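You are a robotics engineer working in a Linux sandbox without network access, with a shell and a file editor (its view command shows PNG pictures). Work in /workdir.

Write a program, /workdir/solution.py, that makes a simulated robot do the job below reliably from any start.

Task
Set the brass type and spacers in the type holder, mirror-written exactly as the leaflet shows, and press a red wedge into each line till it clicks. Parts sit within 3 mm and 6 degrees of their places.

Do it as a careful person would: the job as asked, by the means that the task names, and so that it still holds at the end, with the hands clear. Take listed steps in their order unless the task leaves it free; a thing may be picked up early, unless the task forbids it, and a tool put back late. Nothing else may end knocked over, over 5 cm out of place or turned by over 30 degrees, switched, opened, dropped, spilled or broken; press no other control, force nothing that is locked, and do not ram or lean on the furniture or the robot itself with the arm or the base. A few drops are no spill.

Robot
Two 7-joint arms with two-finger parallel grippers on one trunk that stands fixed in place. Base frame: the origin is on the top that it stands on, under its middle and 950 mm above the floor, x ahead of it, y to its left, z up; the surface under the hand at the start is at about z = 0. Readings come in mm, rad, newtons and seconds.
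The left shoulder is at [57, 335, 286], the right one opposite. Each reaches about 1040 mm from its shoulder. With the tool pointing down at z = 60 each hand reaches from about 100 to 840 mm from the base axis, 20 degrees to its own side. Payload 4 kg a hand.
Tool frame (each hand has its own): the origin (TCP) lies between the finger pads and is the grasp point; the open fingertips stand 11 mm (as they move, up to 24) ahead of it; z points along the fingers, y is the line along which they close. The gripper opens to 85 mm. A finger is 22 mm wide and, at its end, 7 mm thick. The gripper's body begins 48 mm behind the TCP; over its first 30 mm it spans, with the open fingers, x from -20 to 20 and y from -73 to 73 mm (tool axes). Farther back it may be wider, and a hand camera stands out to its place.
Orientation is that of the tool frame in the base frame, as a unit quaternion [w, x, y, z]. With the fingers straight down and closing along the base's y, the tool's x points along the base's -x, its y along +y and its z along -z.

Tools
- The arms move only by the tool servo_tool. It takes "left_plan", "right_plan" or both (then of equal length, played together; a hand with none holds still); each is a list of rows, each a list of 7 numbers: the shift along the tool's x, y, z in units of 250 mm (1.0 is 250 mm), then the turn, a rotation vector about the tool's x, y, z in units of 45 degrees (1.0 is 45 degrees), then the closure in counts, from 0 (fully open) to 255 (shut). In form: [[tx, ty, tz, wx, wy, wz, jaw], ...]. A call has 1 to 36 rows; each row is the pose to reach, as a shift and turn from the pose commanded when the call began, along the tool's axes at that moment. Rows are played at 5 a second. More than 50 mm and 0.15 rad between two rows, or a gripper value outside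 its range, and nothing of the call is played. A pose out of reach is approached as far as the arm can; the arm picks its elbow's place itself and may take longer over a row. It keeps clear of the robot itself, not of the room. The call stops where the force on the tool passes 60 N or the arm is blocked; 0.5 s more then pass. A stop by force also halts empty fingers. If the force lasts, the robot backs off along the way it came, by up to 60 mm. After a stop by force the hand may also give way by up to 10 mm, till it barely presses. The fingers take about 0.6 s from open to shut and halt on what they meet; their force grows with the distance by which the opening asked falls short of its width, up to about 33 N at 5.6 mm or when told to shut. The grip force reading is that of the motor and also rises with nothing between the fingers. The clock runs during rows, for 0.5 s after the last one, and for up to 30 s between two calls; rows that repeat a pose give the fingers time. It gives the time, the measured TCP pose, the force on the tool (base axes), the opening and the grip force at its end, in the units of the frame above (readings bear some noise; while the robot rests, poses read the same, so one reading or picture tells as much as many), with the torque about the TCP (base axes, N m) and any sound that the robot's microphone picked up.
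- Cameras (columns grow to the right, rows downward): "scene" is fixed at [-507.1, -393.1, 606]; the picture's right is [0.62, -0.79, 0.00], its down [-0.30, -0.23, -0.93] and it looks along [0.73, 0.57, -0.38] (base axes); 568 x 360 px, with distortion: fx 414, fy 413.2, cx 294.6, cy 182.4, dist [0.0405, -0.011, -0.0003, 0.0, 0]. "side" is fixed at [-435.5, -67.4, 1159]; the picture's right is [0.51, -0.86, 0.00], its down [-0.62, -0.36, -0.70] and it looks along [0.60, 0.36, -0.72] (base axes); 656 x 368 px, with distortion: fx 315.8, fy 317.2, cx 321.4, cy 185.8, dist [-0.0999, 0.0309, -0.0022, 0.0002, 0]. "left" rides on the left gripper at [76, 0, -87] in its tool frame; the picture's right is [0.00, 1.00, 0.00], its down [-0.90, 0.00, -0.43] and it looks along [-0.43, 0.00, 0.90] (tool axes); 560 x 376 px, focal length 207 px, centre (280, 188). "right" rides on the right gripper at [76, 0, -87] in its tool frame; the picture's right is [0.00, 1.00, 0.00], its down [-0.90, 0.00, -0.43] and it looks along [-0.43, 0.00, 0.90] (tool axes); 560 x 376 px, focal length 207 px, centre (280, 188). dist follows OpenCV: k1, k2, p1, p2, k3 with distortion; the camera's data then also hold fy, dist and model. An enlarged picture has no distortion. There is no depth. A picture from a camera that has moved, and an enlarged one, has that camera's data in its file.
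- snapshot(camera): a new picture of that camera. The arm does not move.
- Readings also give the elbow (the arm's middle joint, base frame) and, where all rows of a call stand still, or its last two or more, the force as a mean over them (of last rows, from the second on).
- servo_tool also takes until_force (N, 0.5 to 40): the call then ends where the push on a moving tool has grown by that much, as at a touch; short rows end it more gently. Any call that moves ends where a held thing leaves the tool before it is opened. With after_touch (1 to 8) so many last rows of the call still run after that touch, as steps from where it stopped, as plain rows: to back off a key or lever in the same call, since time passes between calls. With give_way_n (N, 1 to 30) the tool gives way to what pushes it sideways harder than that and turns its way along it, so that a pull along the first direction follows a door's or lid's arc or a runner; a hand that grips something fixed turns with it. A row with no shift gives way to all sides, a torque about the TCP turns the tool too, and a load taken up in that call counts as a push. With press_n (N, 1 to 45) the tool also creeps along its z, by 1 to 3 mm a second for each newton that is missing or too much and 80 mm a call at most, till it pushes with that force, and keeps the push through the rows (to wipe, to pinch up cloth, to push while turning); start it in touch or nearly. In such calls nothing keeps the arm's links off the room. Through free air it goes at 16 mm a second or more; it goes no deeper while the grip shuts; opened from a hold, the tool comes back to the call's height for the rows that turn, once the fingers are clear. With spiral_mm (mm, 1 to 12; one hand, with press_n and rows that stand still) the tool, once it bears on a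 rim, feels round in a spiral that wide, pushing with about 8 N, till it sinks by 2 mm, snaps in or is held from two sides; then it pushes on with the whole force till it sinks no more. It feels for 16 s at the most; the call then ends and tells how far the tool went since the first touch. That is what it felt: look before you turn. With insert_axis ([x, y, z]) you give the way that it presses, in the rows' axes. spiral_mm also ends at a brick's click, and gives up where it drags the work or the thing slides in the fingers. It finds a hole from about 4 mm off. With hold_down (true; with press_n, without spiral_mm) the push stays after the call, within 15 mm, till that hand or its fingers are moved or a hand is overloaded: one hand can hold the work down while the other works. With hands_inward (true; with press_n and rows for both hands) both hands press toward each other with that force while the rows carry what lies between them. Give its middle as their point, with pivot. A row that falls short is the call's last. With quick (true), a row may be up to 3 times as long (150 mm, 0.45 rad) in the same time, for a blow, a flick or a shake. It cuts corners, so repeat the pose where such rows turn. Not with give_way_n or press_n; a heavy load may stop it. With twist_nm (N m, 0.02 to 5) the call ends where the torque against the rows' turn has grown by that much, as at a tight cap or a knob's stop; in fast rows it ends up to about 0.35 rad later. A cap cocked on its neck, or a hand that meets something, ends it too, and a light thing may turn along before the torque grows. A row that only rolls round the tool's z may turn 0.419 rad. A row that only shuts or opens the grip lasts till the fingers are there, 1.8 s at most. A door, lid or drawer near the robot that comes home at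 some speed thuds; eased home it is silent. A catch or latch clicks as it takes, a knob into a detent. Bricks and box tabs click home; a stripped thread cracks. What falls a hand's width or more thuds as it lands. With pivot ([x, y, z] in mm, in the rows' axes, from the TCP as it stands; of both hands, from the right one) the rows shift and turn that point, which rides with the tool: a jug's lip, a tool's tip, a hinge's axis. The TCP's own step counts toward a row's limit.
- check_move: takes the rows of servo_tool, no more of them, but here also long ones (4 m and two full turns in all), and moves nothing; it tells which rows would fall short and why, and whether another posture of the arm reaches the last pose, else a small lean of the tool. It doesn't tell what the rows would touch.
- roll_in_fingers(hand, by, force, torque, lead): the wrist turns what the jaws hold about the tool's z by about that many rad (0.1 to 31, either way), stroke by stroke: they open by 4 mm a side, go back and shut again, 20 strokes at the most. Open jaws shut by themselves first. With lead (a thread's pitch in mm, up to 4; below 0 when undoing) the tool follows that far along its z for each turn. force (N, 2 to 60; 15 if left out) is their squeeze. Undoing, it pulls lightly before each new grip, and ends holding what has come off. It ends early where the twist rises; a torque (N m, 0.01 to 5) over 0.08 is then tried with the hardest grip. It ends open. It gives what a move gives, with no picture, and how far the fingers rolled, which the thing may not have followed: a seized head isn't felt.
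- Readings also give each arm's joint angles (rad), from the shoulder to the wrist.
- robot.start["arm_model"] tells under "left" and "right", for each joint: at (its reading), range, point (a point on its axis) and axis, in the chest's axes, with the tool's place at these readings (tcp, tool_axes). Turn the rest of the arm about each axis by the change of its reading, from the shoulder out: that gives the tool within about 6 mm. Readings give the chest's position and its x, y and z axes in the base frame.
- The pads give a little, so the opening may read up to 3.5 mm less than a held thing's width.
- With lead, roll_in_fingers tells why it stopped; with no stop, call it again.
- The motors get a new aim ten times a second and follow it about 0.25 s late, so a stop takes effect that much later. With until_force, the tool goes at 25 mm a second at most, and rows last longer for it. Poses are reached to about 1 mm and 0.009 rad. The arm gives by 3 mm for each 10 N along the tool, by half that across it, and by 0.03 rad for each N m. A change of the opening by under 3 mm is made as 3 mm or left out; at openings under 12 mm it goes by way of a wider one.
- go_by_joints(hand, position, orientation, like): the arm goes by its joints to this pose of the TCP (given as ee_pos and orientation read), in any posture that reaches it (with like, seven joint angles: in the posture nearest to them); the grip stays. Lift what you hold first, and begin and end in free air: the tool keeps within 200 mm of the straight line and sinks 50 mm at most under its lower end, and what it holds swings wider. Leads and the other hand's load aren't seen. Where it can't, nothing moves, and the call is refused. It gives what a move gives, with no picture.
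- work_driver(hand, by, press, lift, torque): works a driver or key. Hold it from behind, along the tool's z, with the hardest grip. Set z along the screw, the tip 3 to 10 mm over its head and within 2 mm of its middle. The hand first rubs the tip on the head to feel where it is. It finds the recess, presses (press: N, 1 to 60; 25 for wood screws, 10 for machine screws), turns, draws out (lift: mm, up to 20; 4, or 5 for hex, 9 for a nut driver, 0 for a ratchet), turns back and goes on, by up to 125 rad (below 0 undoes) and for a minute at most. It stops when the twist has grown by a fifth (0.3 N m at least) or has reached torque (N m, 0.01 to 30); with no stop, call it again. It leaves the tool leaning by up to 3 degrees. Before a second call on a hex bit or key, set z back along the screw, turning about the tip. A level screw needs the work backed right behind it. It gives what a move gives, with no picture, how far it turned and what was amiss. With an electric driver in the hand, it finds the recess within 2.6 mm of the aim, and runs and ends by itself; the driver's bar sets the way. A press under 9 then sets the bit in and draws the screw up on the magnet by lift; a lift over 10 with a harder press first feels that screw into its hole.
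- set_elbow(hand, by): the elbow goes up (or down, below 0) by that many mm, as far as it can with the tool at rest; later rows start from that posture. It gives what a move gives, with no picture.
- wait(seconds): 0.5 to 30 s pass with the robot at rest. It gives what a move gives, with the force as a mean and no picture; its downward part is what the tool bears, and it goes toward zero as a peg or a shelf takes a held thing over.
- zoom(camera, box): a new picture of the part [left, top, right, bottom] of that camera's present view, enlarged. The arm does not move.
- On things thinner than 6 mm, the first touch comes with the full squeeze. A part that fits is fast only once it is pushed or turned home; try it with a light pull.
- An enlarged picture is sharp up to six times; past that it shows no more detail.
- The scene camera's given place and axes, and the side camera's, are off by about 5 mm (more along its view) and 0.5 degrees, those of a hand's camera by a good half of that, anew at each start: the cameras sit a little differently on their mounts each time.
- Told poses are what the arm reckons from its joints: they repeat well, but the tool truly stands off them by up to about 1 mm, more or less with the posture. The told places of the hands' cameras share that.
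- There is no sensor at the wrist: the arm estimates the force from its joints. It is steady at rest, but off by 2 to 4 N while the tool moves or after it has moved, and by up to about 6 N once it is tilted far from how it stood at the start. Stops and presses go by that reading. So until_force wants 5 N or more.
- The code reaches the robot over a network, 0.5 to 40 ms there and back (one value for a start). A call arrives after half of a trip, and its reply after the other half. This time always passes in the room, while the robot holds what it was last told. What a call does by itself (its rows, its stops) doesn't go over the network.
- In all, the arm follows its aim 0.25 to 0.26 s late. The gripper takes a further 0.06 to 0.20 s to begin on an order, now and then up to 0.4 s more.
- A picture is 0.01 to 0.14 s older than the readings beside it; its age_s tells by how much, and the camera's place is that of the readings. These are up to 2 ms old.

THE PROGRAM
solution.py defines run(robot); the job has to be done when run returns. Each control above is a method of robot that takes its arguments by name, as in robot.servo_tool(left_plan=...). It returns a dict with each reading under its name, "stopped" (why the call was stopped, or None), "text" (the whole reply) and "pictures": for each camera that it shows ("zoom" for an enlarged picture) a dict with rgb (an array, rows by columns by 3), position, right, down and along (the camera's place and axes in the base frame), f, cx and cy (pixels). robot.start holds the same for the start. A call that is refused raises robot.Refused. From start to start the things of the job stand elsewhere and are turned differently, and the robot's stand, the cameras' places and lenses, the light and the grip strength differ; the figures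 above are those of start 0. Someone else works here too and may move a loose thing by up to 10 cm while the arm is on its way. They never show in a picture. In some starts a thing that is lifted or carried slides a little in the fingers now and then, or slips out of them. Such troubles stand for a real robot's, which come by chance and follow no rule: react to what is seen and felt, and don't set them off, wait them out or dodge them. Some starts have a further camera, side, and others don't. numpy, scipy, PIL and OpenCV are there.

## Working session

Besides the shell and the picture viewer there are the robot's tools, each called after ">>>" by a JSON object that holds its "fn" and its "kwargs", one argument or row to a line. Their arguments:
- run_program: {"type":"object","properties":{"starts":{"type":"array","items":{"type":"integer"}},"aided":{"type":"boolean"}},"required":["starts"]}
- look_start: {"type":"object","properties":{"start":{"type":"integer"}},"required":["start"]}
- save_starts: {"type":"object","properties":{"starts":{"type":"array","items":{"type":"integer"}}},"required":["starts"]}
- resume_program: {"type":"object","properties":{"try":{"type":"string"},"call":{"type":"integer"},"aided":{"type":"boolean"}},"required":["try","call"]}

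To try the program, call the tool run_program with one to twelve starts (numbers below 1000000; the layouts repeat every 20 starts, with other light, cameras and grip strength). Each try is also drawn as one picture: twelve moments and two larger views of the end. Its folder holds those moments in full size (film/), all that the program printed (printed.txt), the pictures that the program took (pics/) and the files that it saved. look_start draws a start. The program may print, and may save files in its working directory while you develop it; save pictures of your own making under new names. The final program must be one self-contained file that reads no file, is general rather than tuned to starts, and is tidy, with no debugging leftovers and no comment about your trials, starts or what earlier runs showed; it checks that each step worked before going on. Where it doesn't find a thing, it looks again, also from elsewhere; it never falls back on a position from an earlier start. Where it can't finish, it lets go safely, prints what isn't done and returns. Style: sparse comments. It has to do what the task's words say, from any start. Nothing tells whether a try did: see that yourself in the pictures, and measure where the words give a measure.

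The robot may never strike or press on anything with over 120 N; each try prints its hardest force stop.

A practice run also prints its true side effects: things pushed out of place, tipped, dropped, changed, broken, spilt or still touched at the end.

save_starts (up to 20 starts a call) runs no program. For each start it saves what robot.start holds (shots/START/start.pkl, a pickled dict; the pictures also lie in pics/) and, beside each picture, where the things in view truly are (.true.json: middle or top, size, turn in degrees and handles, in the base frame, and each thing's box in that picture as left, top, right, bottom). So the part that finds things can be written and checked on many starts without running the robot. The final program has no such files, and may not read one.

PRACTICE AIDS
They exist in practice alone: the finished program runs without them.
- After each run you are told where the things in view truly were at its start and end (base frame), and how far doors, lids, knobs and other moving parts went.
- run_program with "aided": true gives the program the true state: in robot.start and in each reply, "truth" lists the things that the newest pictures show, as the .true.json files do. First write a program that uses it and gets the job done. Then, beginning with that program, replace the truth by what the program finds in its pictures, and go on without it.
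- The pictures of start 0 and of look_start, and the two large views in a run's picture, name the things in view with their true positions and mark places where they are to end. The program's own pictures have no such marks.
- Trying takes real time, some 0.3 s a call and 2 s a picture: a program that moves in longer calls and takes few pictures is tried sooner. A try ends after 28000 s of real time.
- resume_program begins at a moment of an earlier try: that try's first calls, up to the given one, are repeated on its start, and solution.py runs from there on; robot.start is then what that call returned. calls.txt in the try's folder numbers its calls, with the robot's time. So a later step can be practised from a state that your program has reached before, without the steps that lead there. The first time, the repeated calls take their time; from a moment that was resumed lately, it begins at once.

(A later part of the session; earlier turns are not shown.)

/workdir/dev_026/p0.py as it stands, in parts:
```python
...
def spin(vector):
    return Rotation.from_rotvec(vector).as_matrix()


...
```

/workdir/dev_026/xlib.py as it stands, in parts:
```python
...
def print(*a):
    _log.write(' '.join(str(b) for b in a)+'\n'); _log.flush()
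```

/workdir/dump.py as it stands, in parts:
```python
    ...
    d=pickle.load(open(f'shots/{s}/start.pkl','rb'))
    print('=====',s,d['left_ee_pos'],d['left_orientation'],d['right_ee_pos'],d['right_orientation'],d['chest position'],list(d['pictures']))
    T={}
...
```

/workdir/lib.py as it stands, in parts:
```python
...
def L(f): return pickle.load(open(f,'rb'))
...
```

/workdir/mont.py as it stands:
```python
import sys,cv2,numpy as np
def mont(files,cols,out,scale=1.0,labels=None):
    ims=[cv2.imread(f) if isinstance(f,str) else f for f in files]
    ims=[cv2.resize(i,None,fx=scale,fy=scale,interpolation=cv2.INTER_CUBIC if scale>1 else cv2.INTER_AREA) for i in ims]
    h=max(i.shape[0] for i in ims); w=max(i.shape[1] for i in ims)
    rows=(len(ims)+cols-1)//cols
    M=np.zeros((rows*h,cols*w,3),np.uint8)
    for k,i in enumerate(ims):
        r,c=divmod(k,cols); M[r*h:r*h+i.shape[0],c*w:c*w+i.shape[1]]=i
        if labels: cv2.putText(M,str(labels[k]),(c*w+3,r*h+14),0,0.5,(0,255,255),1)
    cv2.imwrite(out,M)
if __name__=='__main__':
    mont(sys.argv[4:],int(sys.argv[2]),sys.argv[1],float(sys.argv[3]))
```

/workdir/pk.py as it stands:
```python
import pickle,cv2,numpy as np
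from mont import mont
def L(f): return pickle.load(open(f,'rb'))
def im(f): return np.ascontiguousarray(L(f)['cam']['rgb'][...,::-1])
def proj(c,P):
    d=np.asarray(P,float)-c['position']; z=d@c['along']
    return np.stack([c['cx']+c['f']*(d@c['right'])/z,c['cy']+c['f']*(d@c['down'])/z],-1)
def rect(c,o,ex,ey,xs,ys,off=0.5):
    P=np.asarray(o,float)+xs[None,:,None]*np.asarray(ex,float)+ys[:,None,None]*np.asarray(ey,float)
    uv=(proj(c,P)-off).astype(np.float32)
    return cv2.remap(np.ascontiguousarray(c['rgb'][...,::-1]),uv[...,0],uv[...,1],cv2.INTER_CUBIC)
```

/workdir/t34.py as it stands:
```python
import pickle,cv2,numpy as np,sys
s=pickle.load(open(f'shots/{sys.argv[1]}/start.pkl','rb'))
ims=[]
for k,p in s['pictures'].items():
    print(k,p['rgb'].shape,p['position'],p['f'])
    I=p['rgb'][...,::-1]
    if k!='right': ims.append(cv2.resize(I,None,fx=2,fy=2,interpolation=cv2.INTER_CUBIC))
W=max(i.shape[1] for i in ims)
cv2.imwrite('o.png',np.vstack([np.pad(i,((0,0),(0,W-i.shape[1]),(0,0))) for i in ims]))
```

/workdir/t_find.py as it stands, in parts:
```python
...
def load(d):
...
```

```bash
cd /workdir; ls shots; cat tri.py; ls shots/9 shots/9/pics; python - <<'E'
import json,glob
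for f in sorted(glob.glob('shots/9/pics/*.true.json'))[:1]+sorted(glob.glob('shots/9/*.true.json'))[:1]:
    d=json.load(open(f)); print(f); print(json.dumps(d)[:3000])
E
```

```text
0
1
10
11
12
13
14
15
16
17
18
19
2
3
4
5
6
7
8
9
from pk import *
from scipy.optimize import least_squares
from scipy.spatial.transform import Rotation as Rot
d='runs/003_start0/'
obs={
'w0a':dict(A=(132,76),B=(329,74),C=(128,154),D=(335,152),E=(136,307),F=(335,305)),
'w0b':dict(J=(166,122),G=(310,121),A=(164,151),B=(312,149),C=(160,202),D=(317,201),E=(166,295),F=(317,294)),
'w0c':dict(A=(53,110),B=(228,108),C=(56,177),D=(240,175),E=(121,299),F=(296,296),G=(291,96),H=(343,153),I=(388,263)),
'w1a':dict(E=(150,17),C=(298,15),A=(369,25),F=(160,251),D=(299,249),B=(366,241)),
'w1b':dict(E=(178,122),C=(291,121),A=(343,116),F=(184,257),D=(291,257),B=(342,242),L=(184,78),K=(291,77),J=(341,89)),
'w2a':dict(F=(256,92),E=(174,202),B=(379,168),A=(302,265)) if 0 else {},
}
cams={k:L(d+k+'.pkl')['cam'] for k in obs}
names=[n for n in 'ABCDEFGHIJKL' if sum(n in o for o in obs.values())>=2]
def cam(c,p):
    R=np.stack([c['right'],c['down'],c['along']],1); return c['position']+R@p[:3],R@Rot.from_rotvec(p[3:6]/300).as_matrix()
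def res(p):
    P=dict(zip(names,p[6:].reshape(-1,3))); r=list(p[:3]/2)+list(p[3:6]/1.5)
    for k,o in obs.items():
        t,R=cam(cams[k],p); c=cams[k]
        for n,uv in o.items():
            if n in P:
                q=R.T@(P[n]-t); r+=[(c['cx']+c['f']*q[0]/q[2]-uv[0])/2,(c['cy']+c['f']*q[1]/q[2]-uv[1])/2]
    return r
s=least_squares(res,np.r_[np.zeros(6),np.tile([301,-95,20.],len(names))])
np.set_printoptions(precision=2,suppress=True)
print(s.x[:6],np.std(s.fun)); P=dict(zip(names,s.x[6:].reshape(-1,3)))
for n in P: print(n,P[n])
for k,n,y in(('w0c','H',P['B'][1]),('w0c','I',P['B'][1]),('w1b','K',P['A'][1]),('w1b','L',P['A'][1])):
    t,R=cam(cams[k],s.x);c=cams[k];u,v=obs[k][n]; r=R@[(u-c['cx'])/c['f'],(v-c['cy'])/c['f'],1]; print(n,t+r*(y-t[1])/r[1])
print(s.fun[6:].reshape(-1,2).T)
shots/9:
pics
start.pkl

shots/9/pics:
000_left.json
000_left.png
000_left.true.json
000_right.json
000_right.png
000_right.true.json
000_scene.json
000_scene.png
000_scene.true.json
000_side.json
000_side.png
000_side.true.json
shots/9/pics/000_left.true.json
{"time_s": 0.0, "things": [{"name": "type holder", "centre": [365.0, 296.0, 13.0], "size": [185.0, 88.0, 25.0], "yaw": -86.0, "tilt": 0, "foot_top_z": [0.0, 25.0], "box": [239, 104, 344, 159]}, {"name": "brass letter u", "centre": [306.0, -65.0, 21.0], "size": [16.0, 21.0, 23.0], "yaw": -50.0, "tilt": 0, "foot_top_z": [9.0, 32.0], "box": [69, 90, 96, 107]}, {"name": "brass letter r", "centre": [359.0, -17.0, 21.0], "size": [17.0, 21.0, 23.0], "yaw": 95.0, "tilt": 0, "foot_top_z": [9.0, 32.0], "box": [110, 123, 131, 137]}, {"name": "brass letter b", "centre": [446.0, 95.0, 21.0], "size": [17.0, 21.0, 23.0], "yaw": -90.0, "tilt": 0, "foot_top_z": [9.0, 32.0], "box": [183, 168, 198, 181]}, {"name": "brass letter a", "centre":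 [446.0, 135.0, 21.0], "size": [18.0, 21.0, 23.0], "yaw": -90.0, "tilt": 0, "foot_top_z": [9.0, 32.0], "box": [204, 168, 217, 181]}, {"name": "brass letter n", "centre": [377.0, 184.0, 8.0], "size": [15.0, 21.0, 23.0], "yaw": -5.0, "tilt": 90, "foot_top_z": [0.0, 15.0], "box": [226, 132, 240, 146]}, {"name": "brass letter i", "centre": [362.0, -53.0, 21.0], "size": [9.0, 21.0, 23.0], "yaw": 103.0, "tilt": 0, "foot_top_z": [9.0, 32.0], "box": [92, 124, 110, 139]}, {"name": "brass letter s", "centre": [352.0, 135.0, 21.0], "size": [16.0, 21.0, 23.0], "yaw": -90.0, "tilt": 0, "foot_top_z": [9.0, 32.0], "box": [196, 119, 210, 133]}, {"name": "brass letter m", "centre": [445.0, -65.0, 21.0], "size": [19.0, 21.0, 23.0], "yaw": -90.0, "tilt": 0, "foot_top_z": [9.0, 32.0], "box": [100, 167, 121, 181]}, {"name": "brass letter o", "centre": [399.0, 55.0, 21.0], "size": [19.0, 21.0, 23.0], "yaw": -90.0, "tilt": 0, "foot_top_z": [9.0, 32.0], "box": [156, 144, 174, 158]}, {"name": "wide spacer", "centre": [422.0, 171.0, 10.0], "size": [27.0, 21.0, 20.0], "yaw": 177.0, "tilt": 0, "foot_top_z": [0.0, 20.0], "box": [222, 153, 235, 170]}, {"name": "brass letter t", "centre": [352.0, 95.0, 21.0], "size": [14.0, 21.0, 23.0], "yaw": -90.0, "tilt": 0, "foot_top_z": [9.0, 32.0], "box": [174, 119, 189, 133]}, {"name": "brass letter o", "centre": [399.0, 15.0, 21.0], "size": [19.0, 21.0, 23.0], "yaw": -90.0, "tilt": 0, "foot_top_z": [9.0, 32.0], "box": [135, 144, 153, 158]}, {"name": "brass letter m", "centre": [461.0, 171.0, 12.0], "size": [19.0, 21.0, 23.0], "yaw": -113.0, "tilt": 0, "foot_top_z": [0.0, 23.0], "box": [224, 172, 237, 188]}, {"name": "brass letter o", "centre": [400.0, -65.0, 21.0], "size": [19.0, 21.0, 23.0], "yaw": -19.0, "tilt": 0, "foot_top_z": [9.0, 32.0], "box": [92, 144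, 112, 159]}, {"name": "thin spacer", "centre": [312.0, -16.0, 19.0], "size": [8.0, 21.0, 20.0], "yaw": -127.0, "tilt": 0, "foot_top_z": [9.0, 29.0], "box": [105, 95, 121, 109]}]}
```

View /workdir/runs/027_start409/film.png

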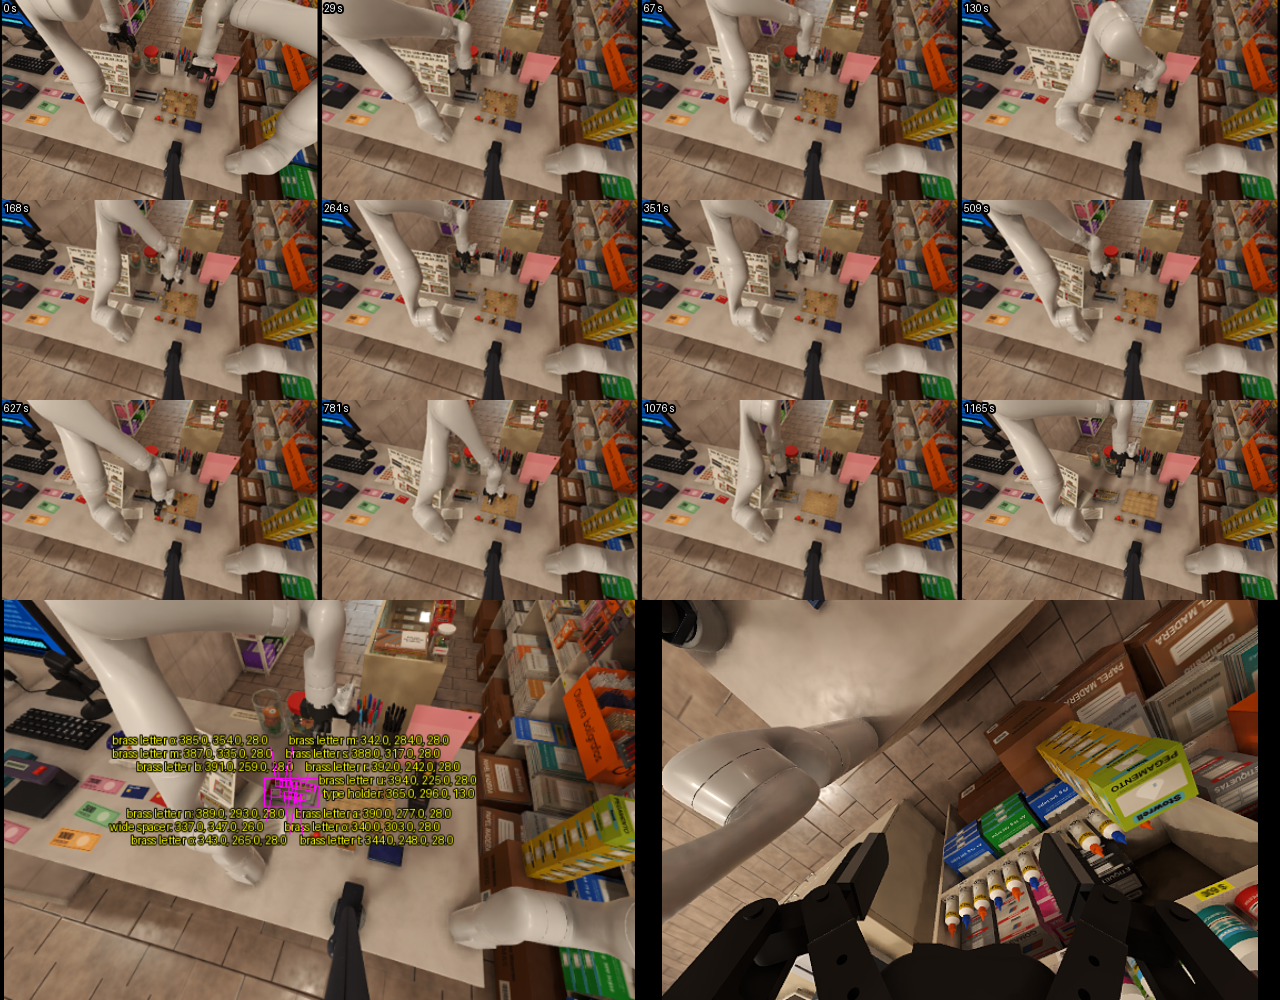

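```bash
cd /workdir && python t34.py 9; ls runs/027_start409/pics | head -30; ls runs/027_start409/pics | wc -l
```

```text
scene (360, 568, 3) [-132.5 -385.1  656.3] 323.5
right (376, 560, 3) [296.7 -49.6 406.9] 207.1
left (376, 560, 3) [295.8 271.1 406.7] 207.1
side (368, 656, 3) [ 355.6 -844.5  759.5] 408.1
000_left.json
000_left.png
000_right.json
000_right.png
000_scene.json
000_scene.png
000_side.json
000_side.png
008_zoom.json
008_zoom.png
010_zoom.json
010_zoom.png
013_zoom.json
013_zoom.png
015_zoom.json
015_zoom.png
018_zoom.json
018_zoom.png
020_zoom.json
020_zoom.png
023_zoom.json
023_zoom.png
025_zoom.json
025_zoom.png
028_zoom.json
028_zoom.png
031_zoom.json
031_zoom.png
034_zoom.json
034_zoom.png
412
```

View /workdir/o.png

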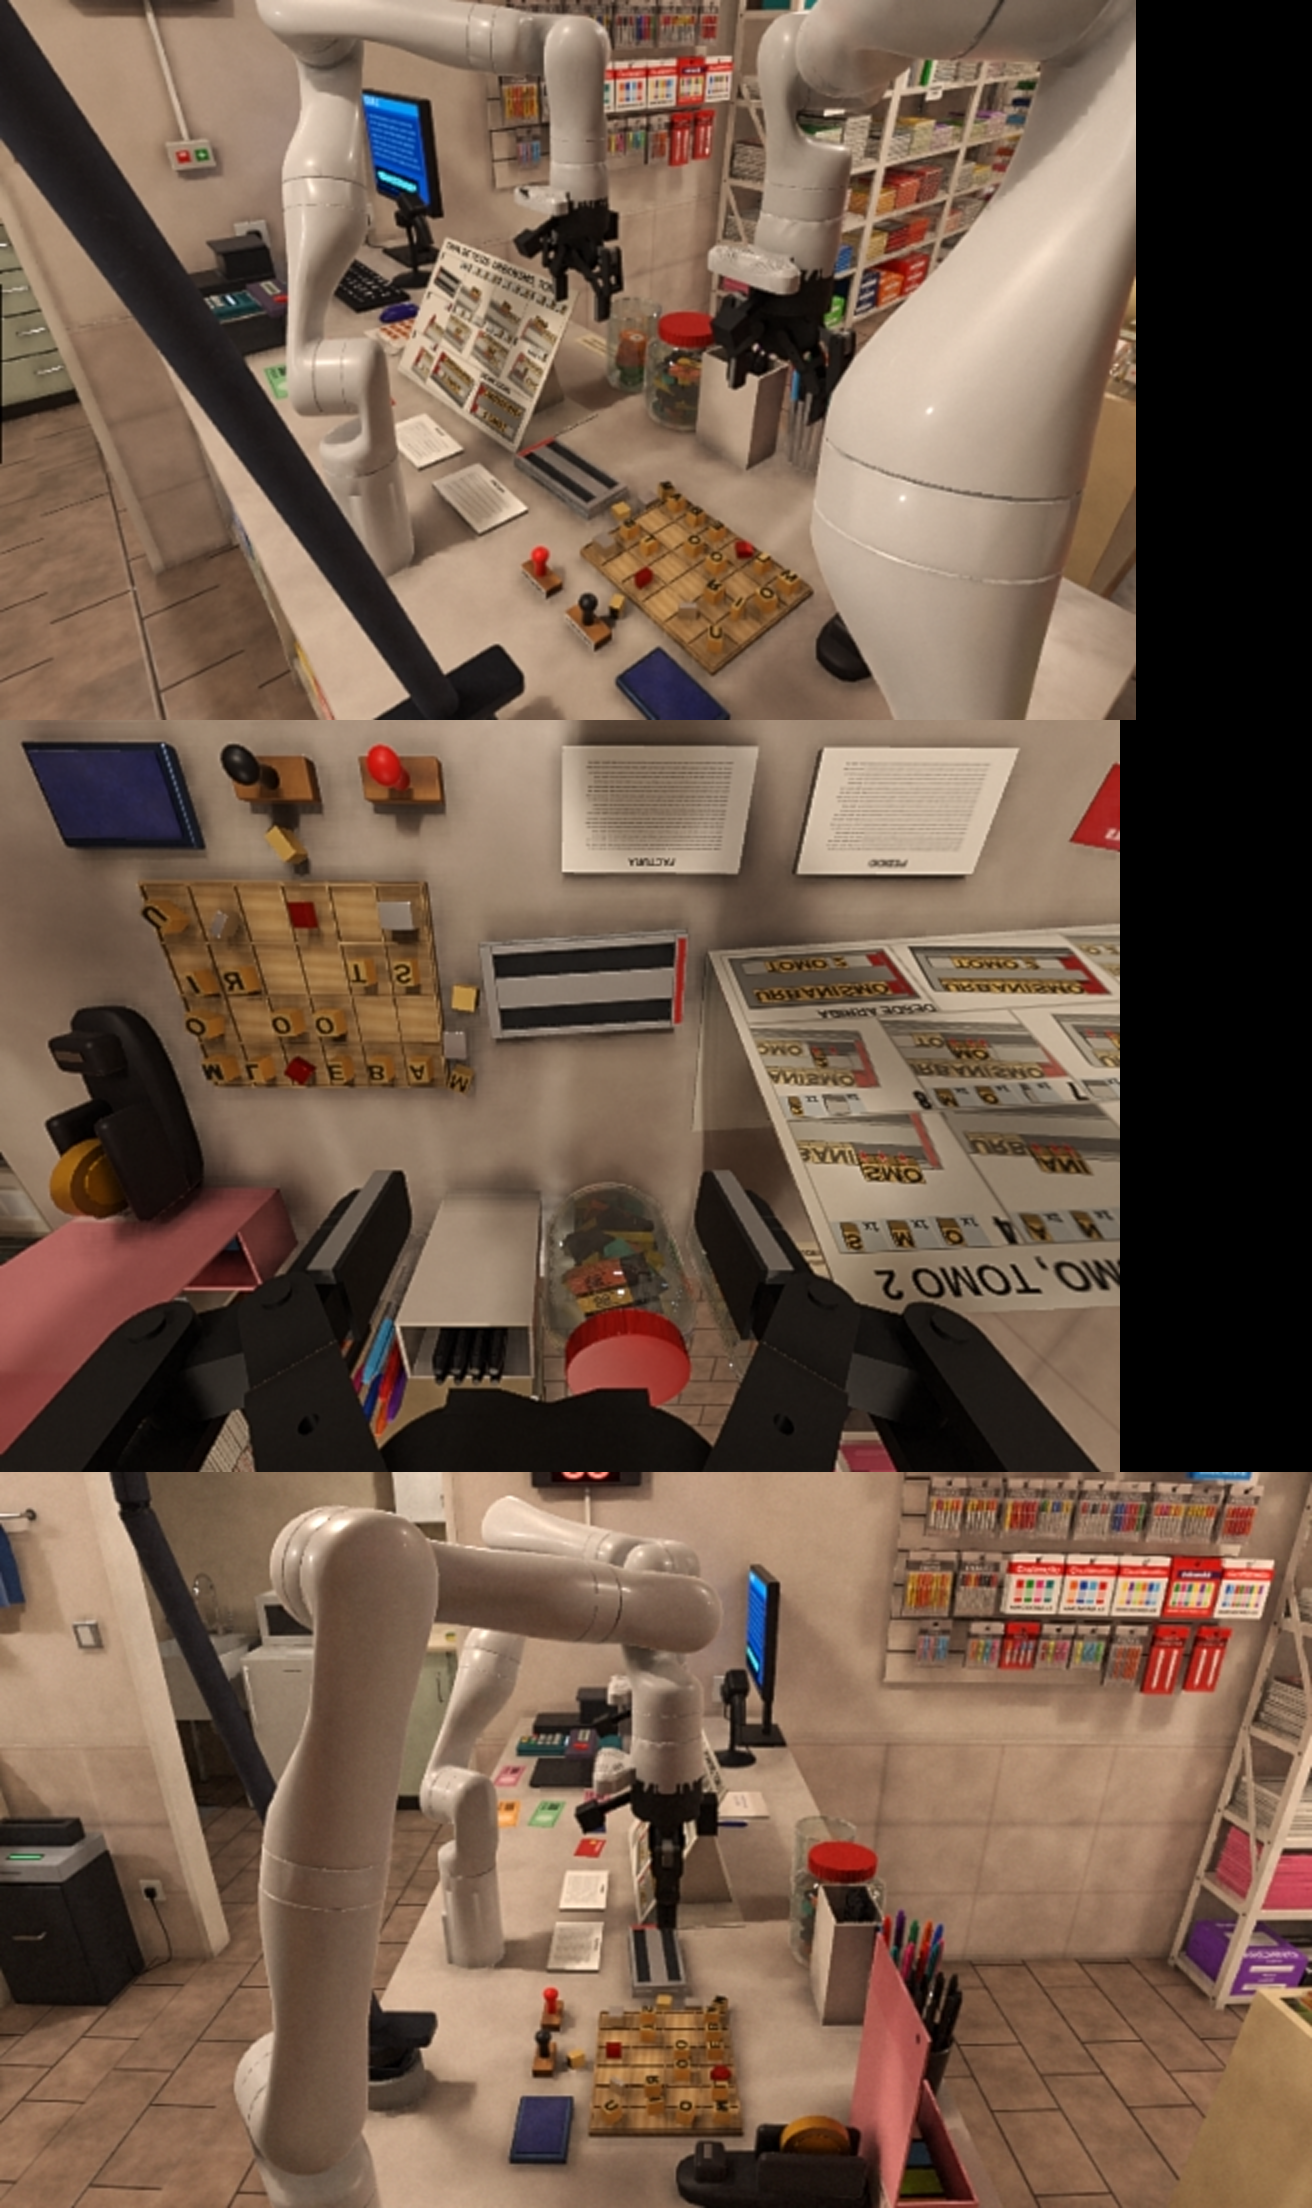

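```bash
cd /workdir && cat > t36.py <<'E'
import pickle,cv2,numpy as np,json,glob
def proj(p,P):
    R=np.stack([p['right'],p['down'],p['along']],1); q=(P-p['position'])@R
    x,y=q[...,0]/q[...,2],q[...,1]/q[...,2]
    if 'dist' in p:
        k1,k2,p1,p2,k3=p['dist']; r=x*x+y*y; d=1+k1*r+k2*r*r+k3*r**3
        x,y=x*d+2*p1*x*y+p2*(r+2*x*x),y*d+p1*(r+2*y*y)+2*p2*x*y
    return np.stack([p['cx']+p['f']*x,p['cy']+p.get('fy',p['f'])*y],-1)
def holder(n):
    for f in glob.glob(f'shots/{n}/pics/*.true.json'):
        for t in json.load(open(f))['things']:
            if t['name']=='type holder': return t
if __name__=='__main__':
    tiles=[]
    for n in range(20):
        s=pickle.load(open(f'shots/{n}/start.pkl','rb')); h=holder(n); print(n,h['centre'],h['yaw'],s['left_ee_pos'],list(s['pictures']))
        a=np.array(h['centre'])
        ys,xs=np.meshgrid(np.arange(260,-60,-1.),np.arange(220,-100,-1.))
        P=np.dstack([xs+a[0],ys+a[1],0*xs])
        p=s['pictures']['left']; uv=proj(p,P).astype(np.float32)
        I=cv2.remap(np.ascontiguousarray(p['rgb'][...,::-1]),uv[...,0],uv[...,1],cv2.INTER_CUBIC)
        for y in (100,150): cv2.line(I,(260-y,0),(260-y,319),(0,255,0),1)
        for x in (0,100): cv2.line(I,(0,220-x),(319,220-x),(0,255,0),1)
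        cv2.putText(I,str(n),(270,25),0,0.8,(0,255,255),2); tiles.append(I)
    cv2.imwrite('o.png',np.vstack([np.hstack(tiles[i:i+5]) for i in range(0,20,5)]))
E
python t36.py
```

```text
0 [319.0, 142.0, 13.0] -95.0 [527.5, 286.0, 276.8] ['scene', 'right', 'left', 'side']
1 [300.0, 190.0, 13.0] -90.0 [424.1, 177.8, 254.3] ['scene', 'right', 'left', 'side']
2 [368.0, 294.0, 13.0] -86.0 [456.3, 429.8, 327.0] ['scene', 'right', 'left', 'side']
3 [358.0, 243.0, 13.0] -92.0 [451.6, 302.9, 264.1] ['scene', 'right', 'left', 'side']
4 [301.0, 95.0, 13.0] -86.0 [442.4, 125.0, 323.0] ['scene', 'right', 'left', 'side']
5 [375.0, 189.0, 13.0] -88.0 [507.7, 194.3, 266.8] ['scene', 'right', 'left', 'side']
6 [316.0, 243.0, 13.0] -95.0 [462.4, 285.3, 257.6] ['scene', 'right', 'left', 'side']
7 [348.0, 197.0, 13.0] -90.0 [426.5, 171.4, 270.9] ['scene', 'right', 'left', 'side']
8 [294.0, 96.0, 13.0] -92.0 [543.0, 11.8, 287.0] ['scene', 'right', 'left', 'side']
9 [365.0, 296.0, 13.0] -86.0 [372.5, 270.2, 320.3] ['scene', 'right', 'left', 'side']
10 [350.0, 140.0, 13.0] -90.0 [442.9, 123.1, 309.4] ['scene', 'right', 'left', 'side']
11 [291.0, 143.0, 13.0] -95.0 [419.5, 188.8, 294.6] ['scene', 'right', 'left', 'side']
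12 [350.0, 190.0, 13.0] -90.0 [512.5, 296.0, 297.7] ['scene', 'right', 'left', 'side']
13 [303.0, 191.0, 13.0] -89.0 [506.9, 336.3, 296.8] ['scene', 'right', 'left', 'side']
14 [300.0, 240.0, 13.0] -90.0 [500.3, 378.0, 245.7] ['scene', 'right', 'left', 'side']
15 [350.0, 190.0, 13.0] -90.0 [486.0, 243.1, 311.9] ['scene', 'right', 'left', 'side']
16 [350.0, 140.0, 13.0] -90.0 [446.3, 110.5, 254.1] ['scene', 'right', 'left', 'side']
17 [355.0, 196.0, 13.0] -94.0 [490.9, 232.8, 258.7] ['scene', 'right', 'left', 'side']
18 [357.0, 145.0, 13.0] -84.0 [427.5, 168.7, 290.6] ['scene', 'right', 'left', 'side']
19 [300.0, 96.0, 13.0] -90.0 [454.5, 71.8, 248.7] ['scene', 'right', 'left', 'side']
```

View /workdir/o.png

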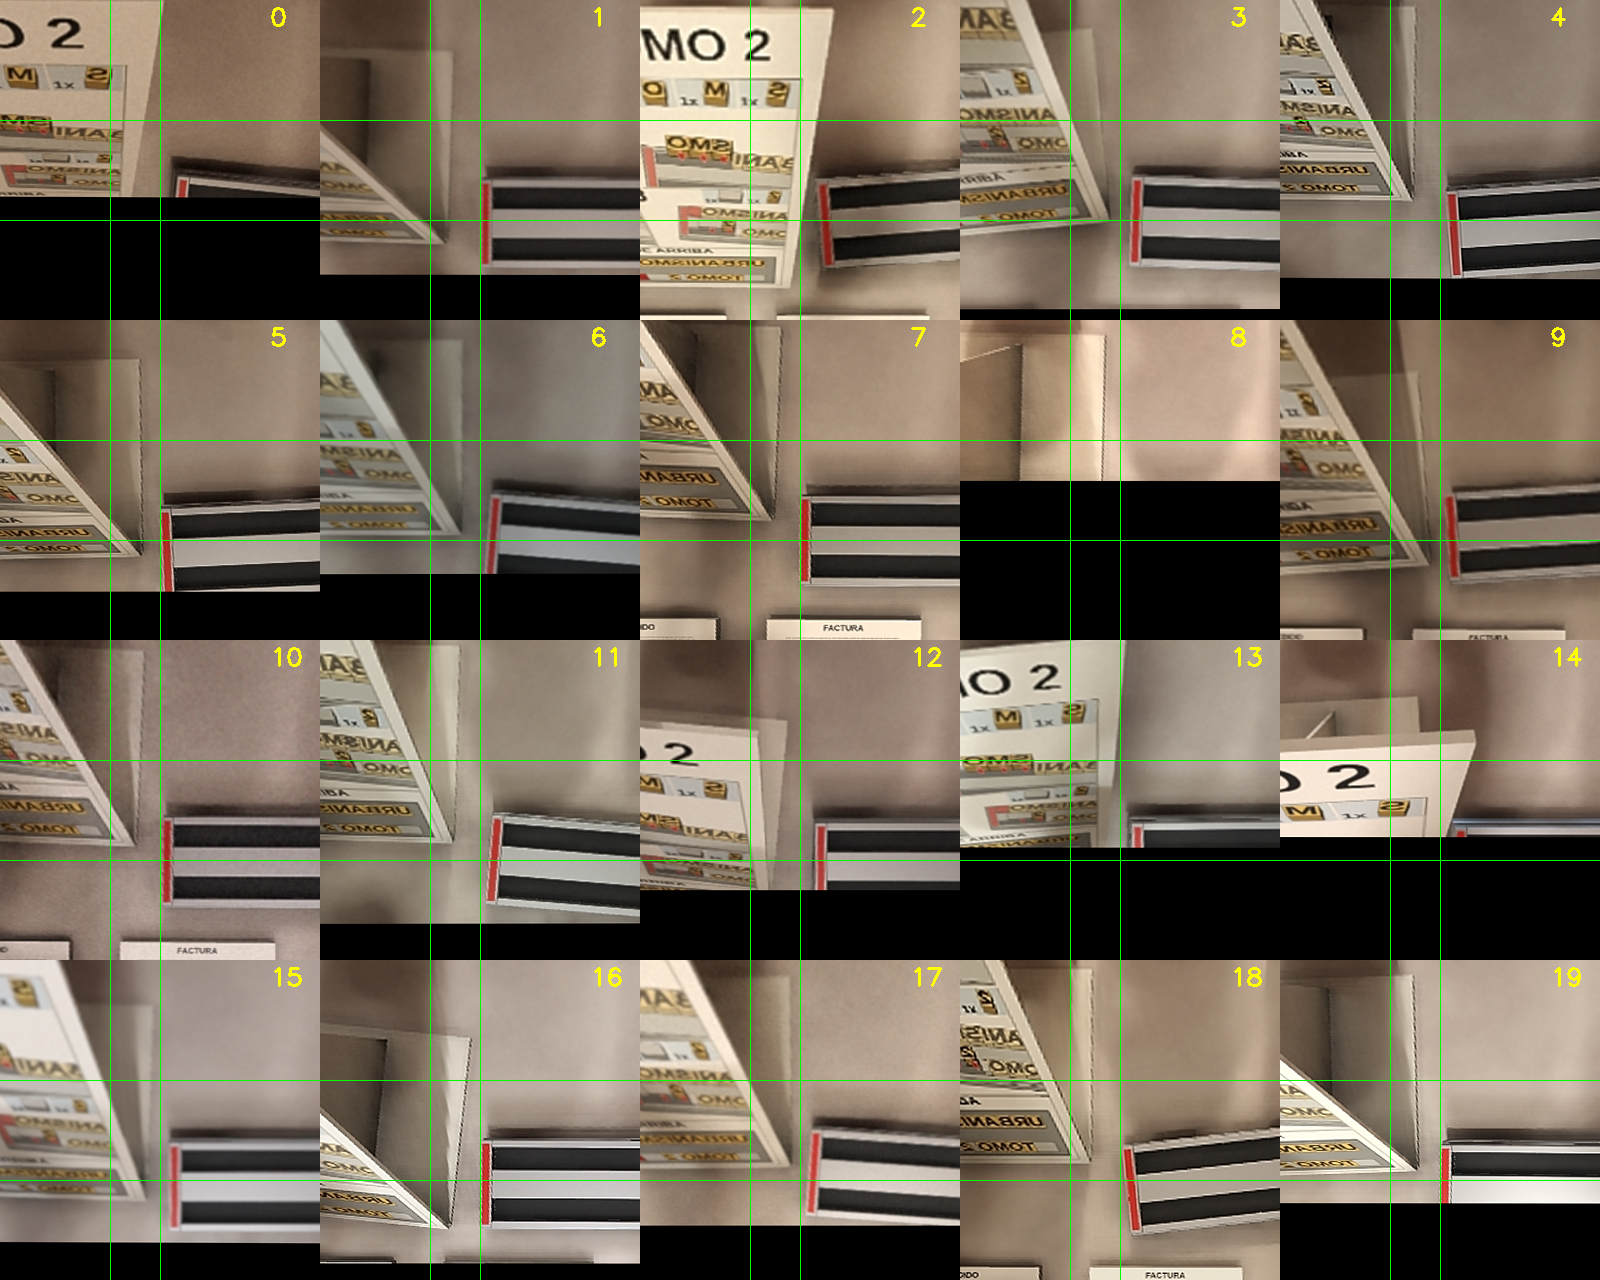

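```bash
cd /workdir && cat > t37.py <<'E'
from t36 import *
tiles=[]
for n in range(20):
    s=pickle.load(open(f'shots/{n}/start.pkl','rb')); h=holder(n)
    a=np.array(h['centre'])
    ys,xs=np.meshgrid(np.arange(200,-560,-2.),np.arange(400,-200,-2.))
    P=np.dstack([xs+a[0],ys+a[1],0*xs])
    Is=[]
    for k in('left','right'):
        p=s['pictures'][k]; uv=proj(p,P).astype(np.float32)
        Is.append(cv2.remap(np.ascontiguousarray(p['rgb'][...,::-1]),uv[...,0],uv[...,1],cv2.INTER_CUBIC))
    mid=(s['left_ee_pos'][1]+s['right_ee_pos'][1])/2
    I=np.where((P[...,1:2]>mid)&(Is[0].sum(2,keepdims=True)>0)|(Is[1].sum(2,keepdims=True)==0),Is[0],Is[1]).copy()
    for y in (100,0,-400): cv2.line(I,((200-y)//2,0),((200-y)//2,299),(0,255,0),1)
    for x in (0,200,250): cv2.line(I,(0,(400-x)//2),(379,(400-x)//2),(0,255,0),1)
    cv2.putText(I,str(n),(330,285),0,0.8,(0,255,255),2); tiles.append(I)
cv2.imwrite('o.png',np.vstack([np.hstack(tiles[i:i+4]) for i in range(0,20,4)]))
s=pickle.load(open(f'shots/9/start.pkl','rb')); p=s['pictures']['left']
def ray(p,u,v): return np.stack([p['right'],p['down'],p['along']],1)@[(u-p['cx'])/p['f'],(v-p['cy'])/p['f'],1]
for (u,v) in ((354,116),(417,301)):
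    r=ray(p,u,v)
    for y in (408,414,420): print(u,v,np.round(p['position']+r*(y-p['position'][1])/r[1]))
E
python t37.py; cat jt.py | head -40; cat t26.py
```

```text
354 116 [341. 408.   1.]
354 116 [343. 414. -17.]
354 116 [345. 420. -35.]
417 301 [487. 408. 268.]
417 301 [496. 414. 262.]
417 301 [504. 420. 256.]
import sys,re,numpy as np
def rows(d):
    for l in open(d+'/moves.txt'):
        m=re.match(r'(\d+) (\S+) (\d+) t (\S+) p (\[.*?\]) F (\[.*?\]) w (\S+) j (\[.*?\]) el (\[.*?\])',l)
        if m: yield int(m[1]),m[2],np.array(eval(m[5])),np.degrees(eval(m[8])),np.array(eval(m[9])),np.array(eval(m[6])),float(m[4])
if __name__=='__main__':
    d=sys.argv[1]; a,b,s=map(int,sys.argv[2:5]); R=[r for r in rows(d) if a<=r[0]<=b]
    for r in R[::s]: print(r[0],r[1][:5],np.int32(r[2]),np.int32(r[3]),np.int32(r[4]))
from t24 import *
for run in sys.argv[1:]:
    S=state(glob.glob(f'runs/{run}/state_start*')[0]); out=[]; t=time.time()
    S.loose=[p for p in S.loose if p.score>25]
    for line,names in enumerate(LINES):
      for n in names:
        c=sorted((p for p in S.loose if p.name==n),key=lambda p:(not p.sure,not p.upright,-p.score))
        if c:
            p=c[0]; r=S.plan(p,line)
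            if r is None: out.append(n+':NONE'+str([q.name for q in S.neighbours(p)]))
            elif r[2] is not None and p.standing: out.append('%s:stage/%d'%(n,r[1].tilt))
            elif r[1].area<45: out.append('%s:area%.0f'%(n,r[1].area))
            S.loose.remove(p)
        S.holder.shape.add(SHAPES[n],line,S.holder.shape.slot(SHAPES[n],line).p[0])
    print(run[9:],*out,end=' | ',flush=True)
```

View /workdir/o.png

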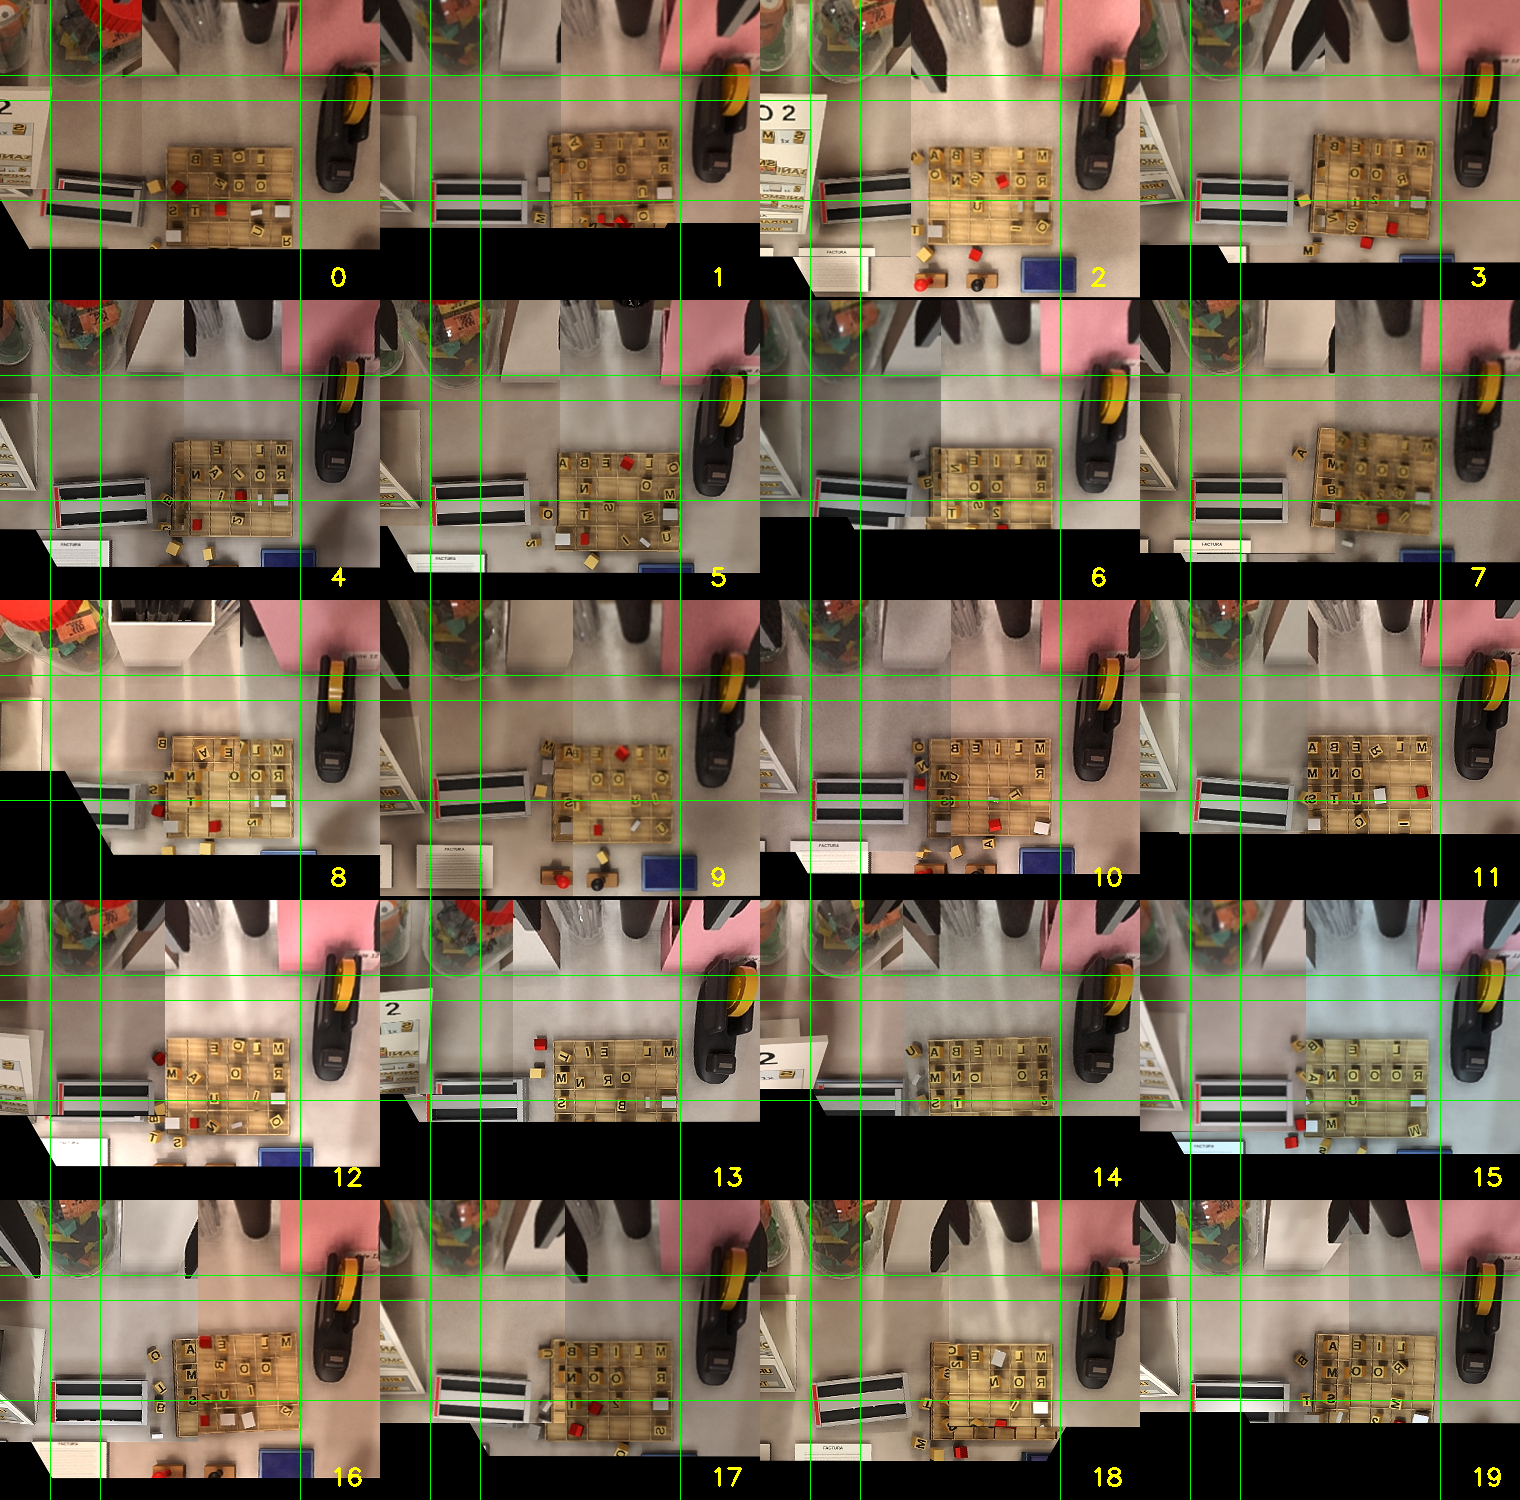

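```bash
cd /workdir && cat > sweep.py <<'E'
from lib import *
from jt import rows
def log(*a): pass
M=L('shots/0/start.pkl')['arm_model']['left']
def fk(j):
    R=np.eye(3); js=M['joints'] if 'joints' in M else M
    for a,q in zip(js,j): R=R@spin(np.array(a['axis'])*(np.radians(q)-a['at']))
    return R@np.array(M['tool_axes']).T
if __name__=='__main__':
    print(M); s=L('shots/3/start.pkl'); print(fk(np.degrees(s['left_joint angles'])), s['left_orientation'])
E
python sweep.py; ls -d runs/*/moves.txt | wc -l;  ls -d runs/02[2-5]*/moves.txt
```

```text
{'at': [-0.49166, 0.60127, -1.01456, 1.41529, 0.50754, 1.40202, 2.61904], 'range': [[-3.05433, 3.05433], [-2.19911, 2.19911], [-3.05433, 3.05433], [0.03491, 2.53073], [-3.05433, 3.05433], [-2.04204, 2.04204], [-3.05433, 3.05433]], 'point': [[60.0, 330.0, -128.3], [57.5, 334.7, 0.0], [159.4, 396.6, 173.5], [261.9, 447.7, 350.0], [437.3, 339.4, 318.2], [527.5, 286.8, 300.5], [527.4, 286.4, 133.0]], 'axis': [[0.0, 0.0, -1.0], [-0.4722, 0.8815, 0.0], [0.4987, 0.2671, 0.8246], [0.368, 0.7961, -0.4805], [0.8525, -0.4951, -0.1675], [0.502, 0.8649, -0.0015], [-0.0002, -0.0016, -1.0]], 'slides': [False, False, False, False, False, False, False], 'tcp': [527.4, 286.2, -9.0], 'tool_axes': [[-1.0, 0.0034, 0.0002], [0.0034, 1.0, -0.0016], [-0.0002, -0.0016, -1.0]]}
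65
runs/022_start41/moves.txt
runs/022_start64/moves.txt
runs/022_start69/moves.txt
runs/022_start74/moves.txt
runs/023_start67/moves.txt
runs/024_start67/moves.txt
runs/025_start58/moves.txt
runs/025_start68/moves.txt
runs/025_start70/moves.txt
runs/025_start71/moves.txt
runs/025_start72/moves.txt
runs/025_start73/moves.txtTraceback (most recent call last):
  File "/workdir/sweep.py", line 10, in <module>
    print(M); s=L('shots/3/start.pkl'); print(fk(np.degrees(s['left_joint angles'])), s['left_orientation'])
                                              ~~^^^^^^^^^^^^^^^^^^^^^^^^^^^^^^^^^^^^
  File "/workdir/sweep.py", line 7, in fk
    for a,q in zip(js,j): R=R@spin(np.array(a['axis'])*(np.radians(q)-a['at']))
                                            ~^^^^^^^^
TypeError: string indices must be integers, not 'str'
```

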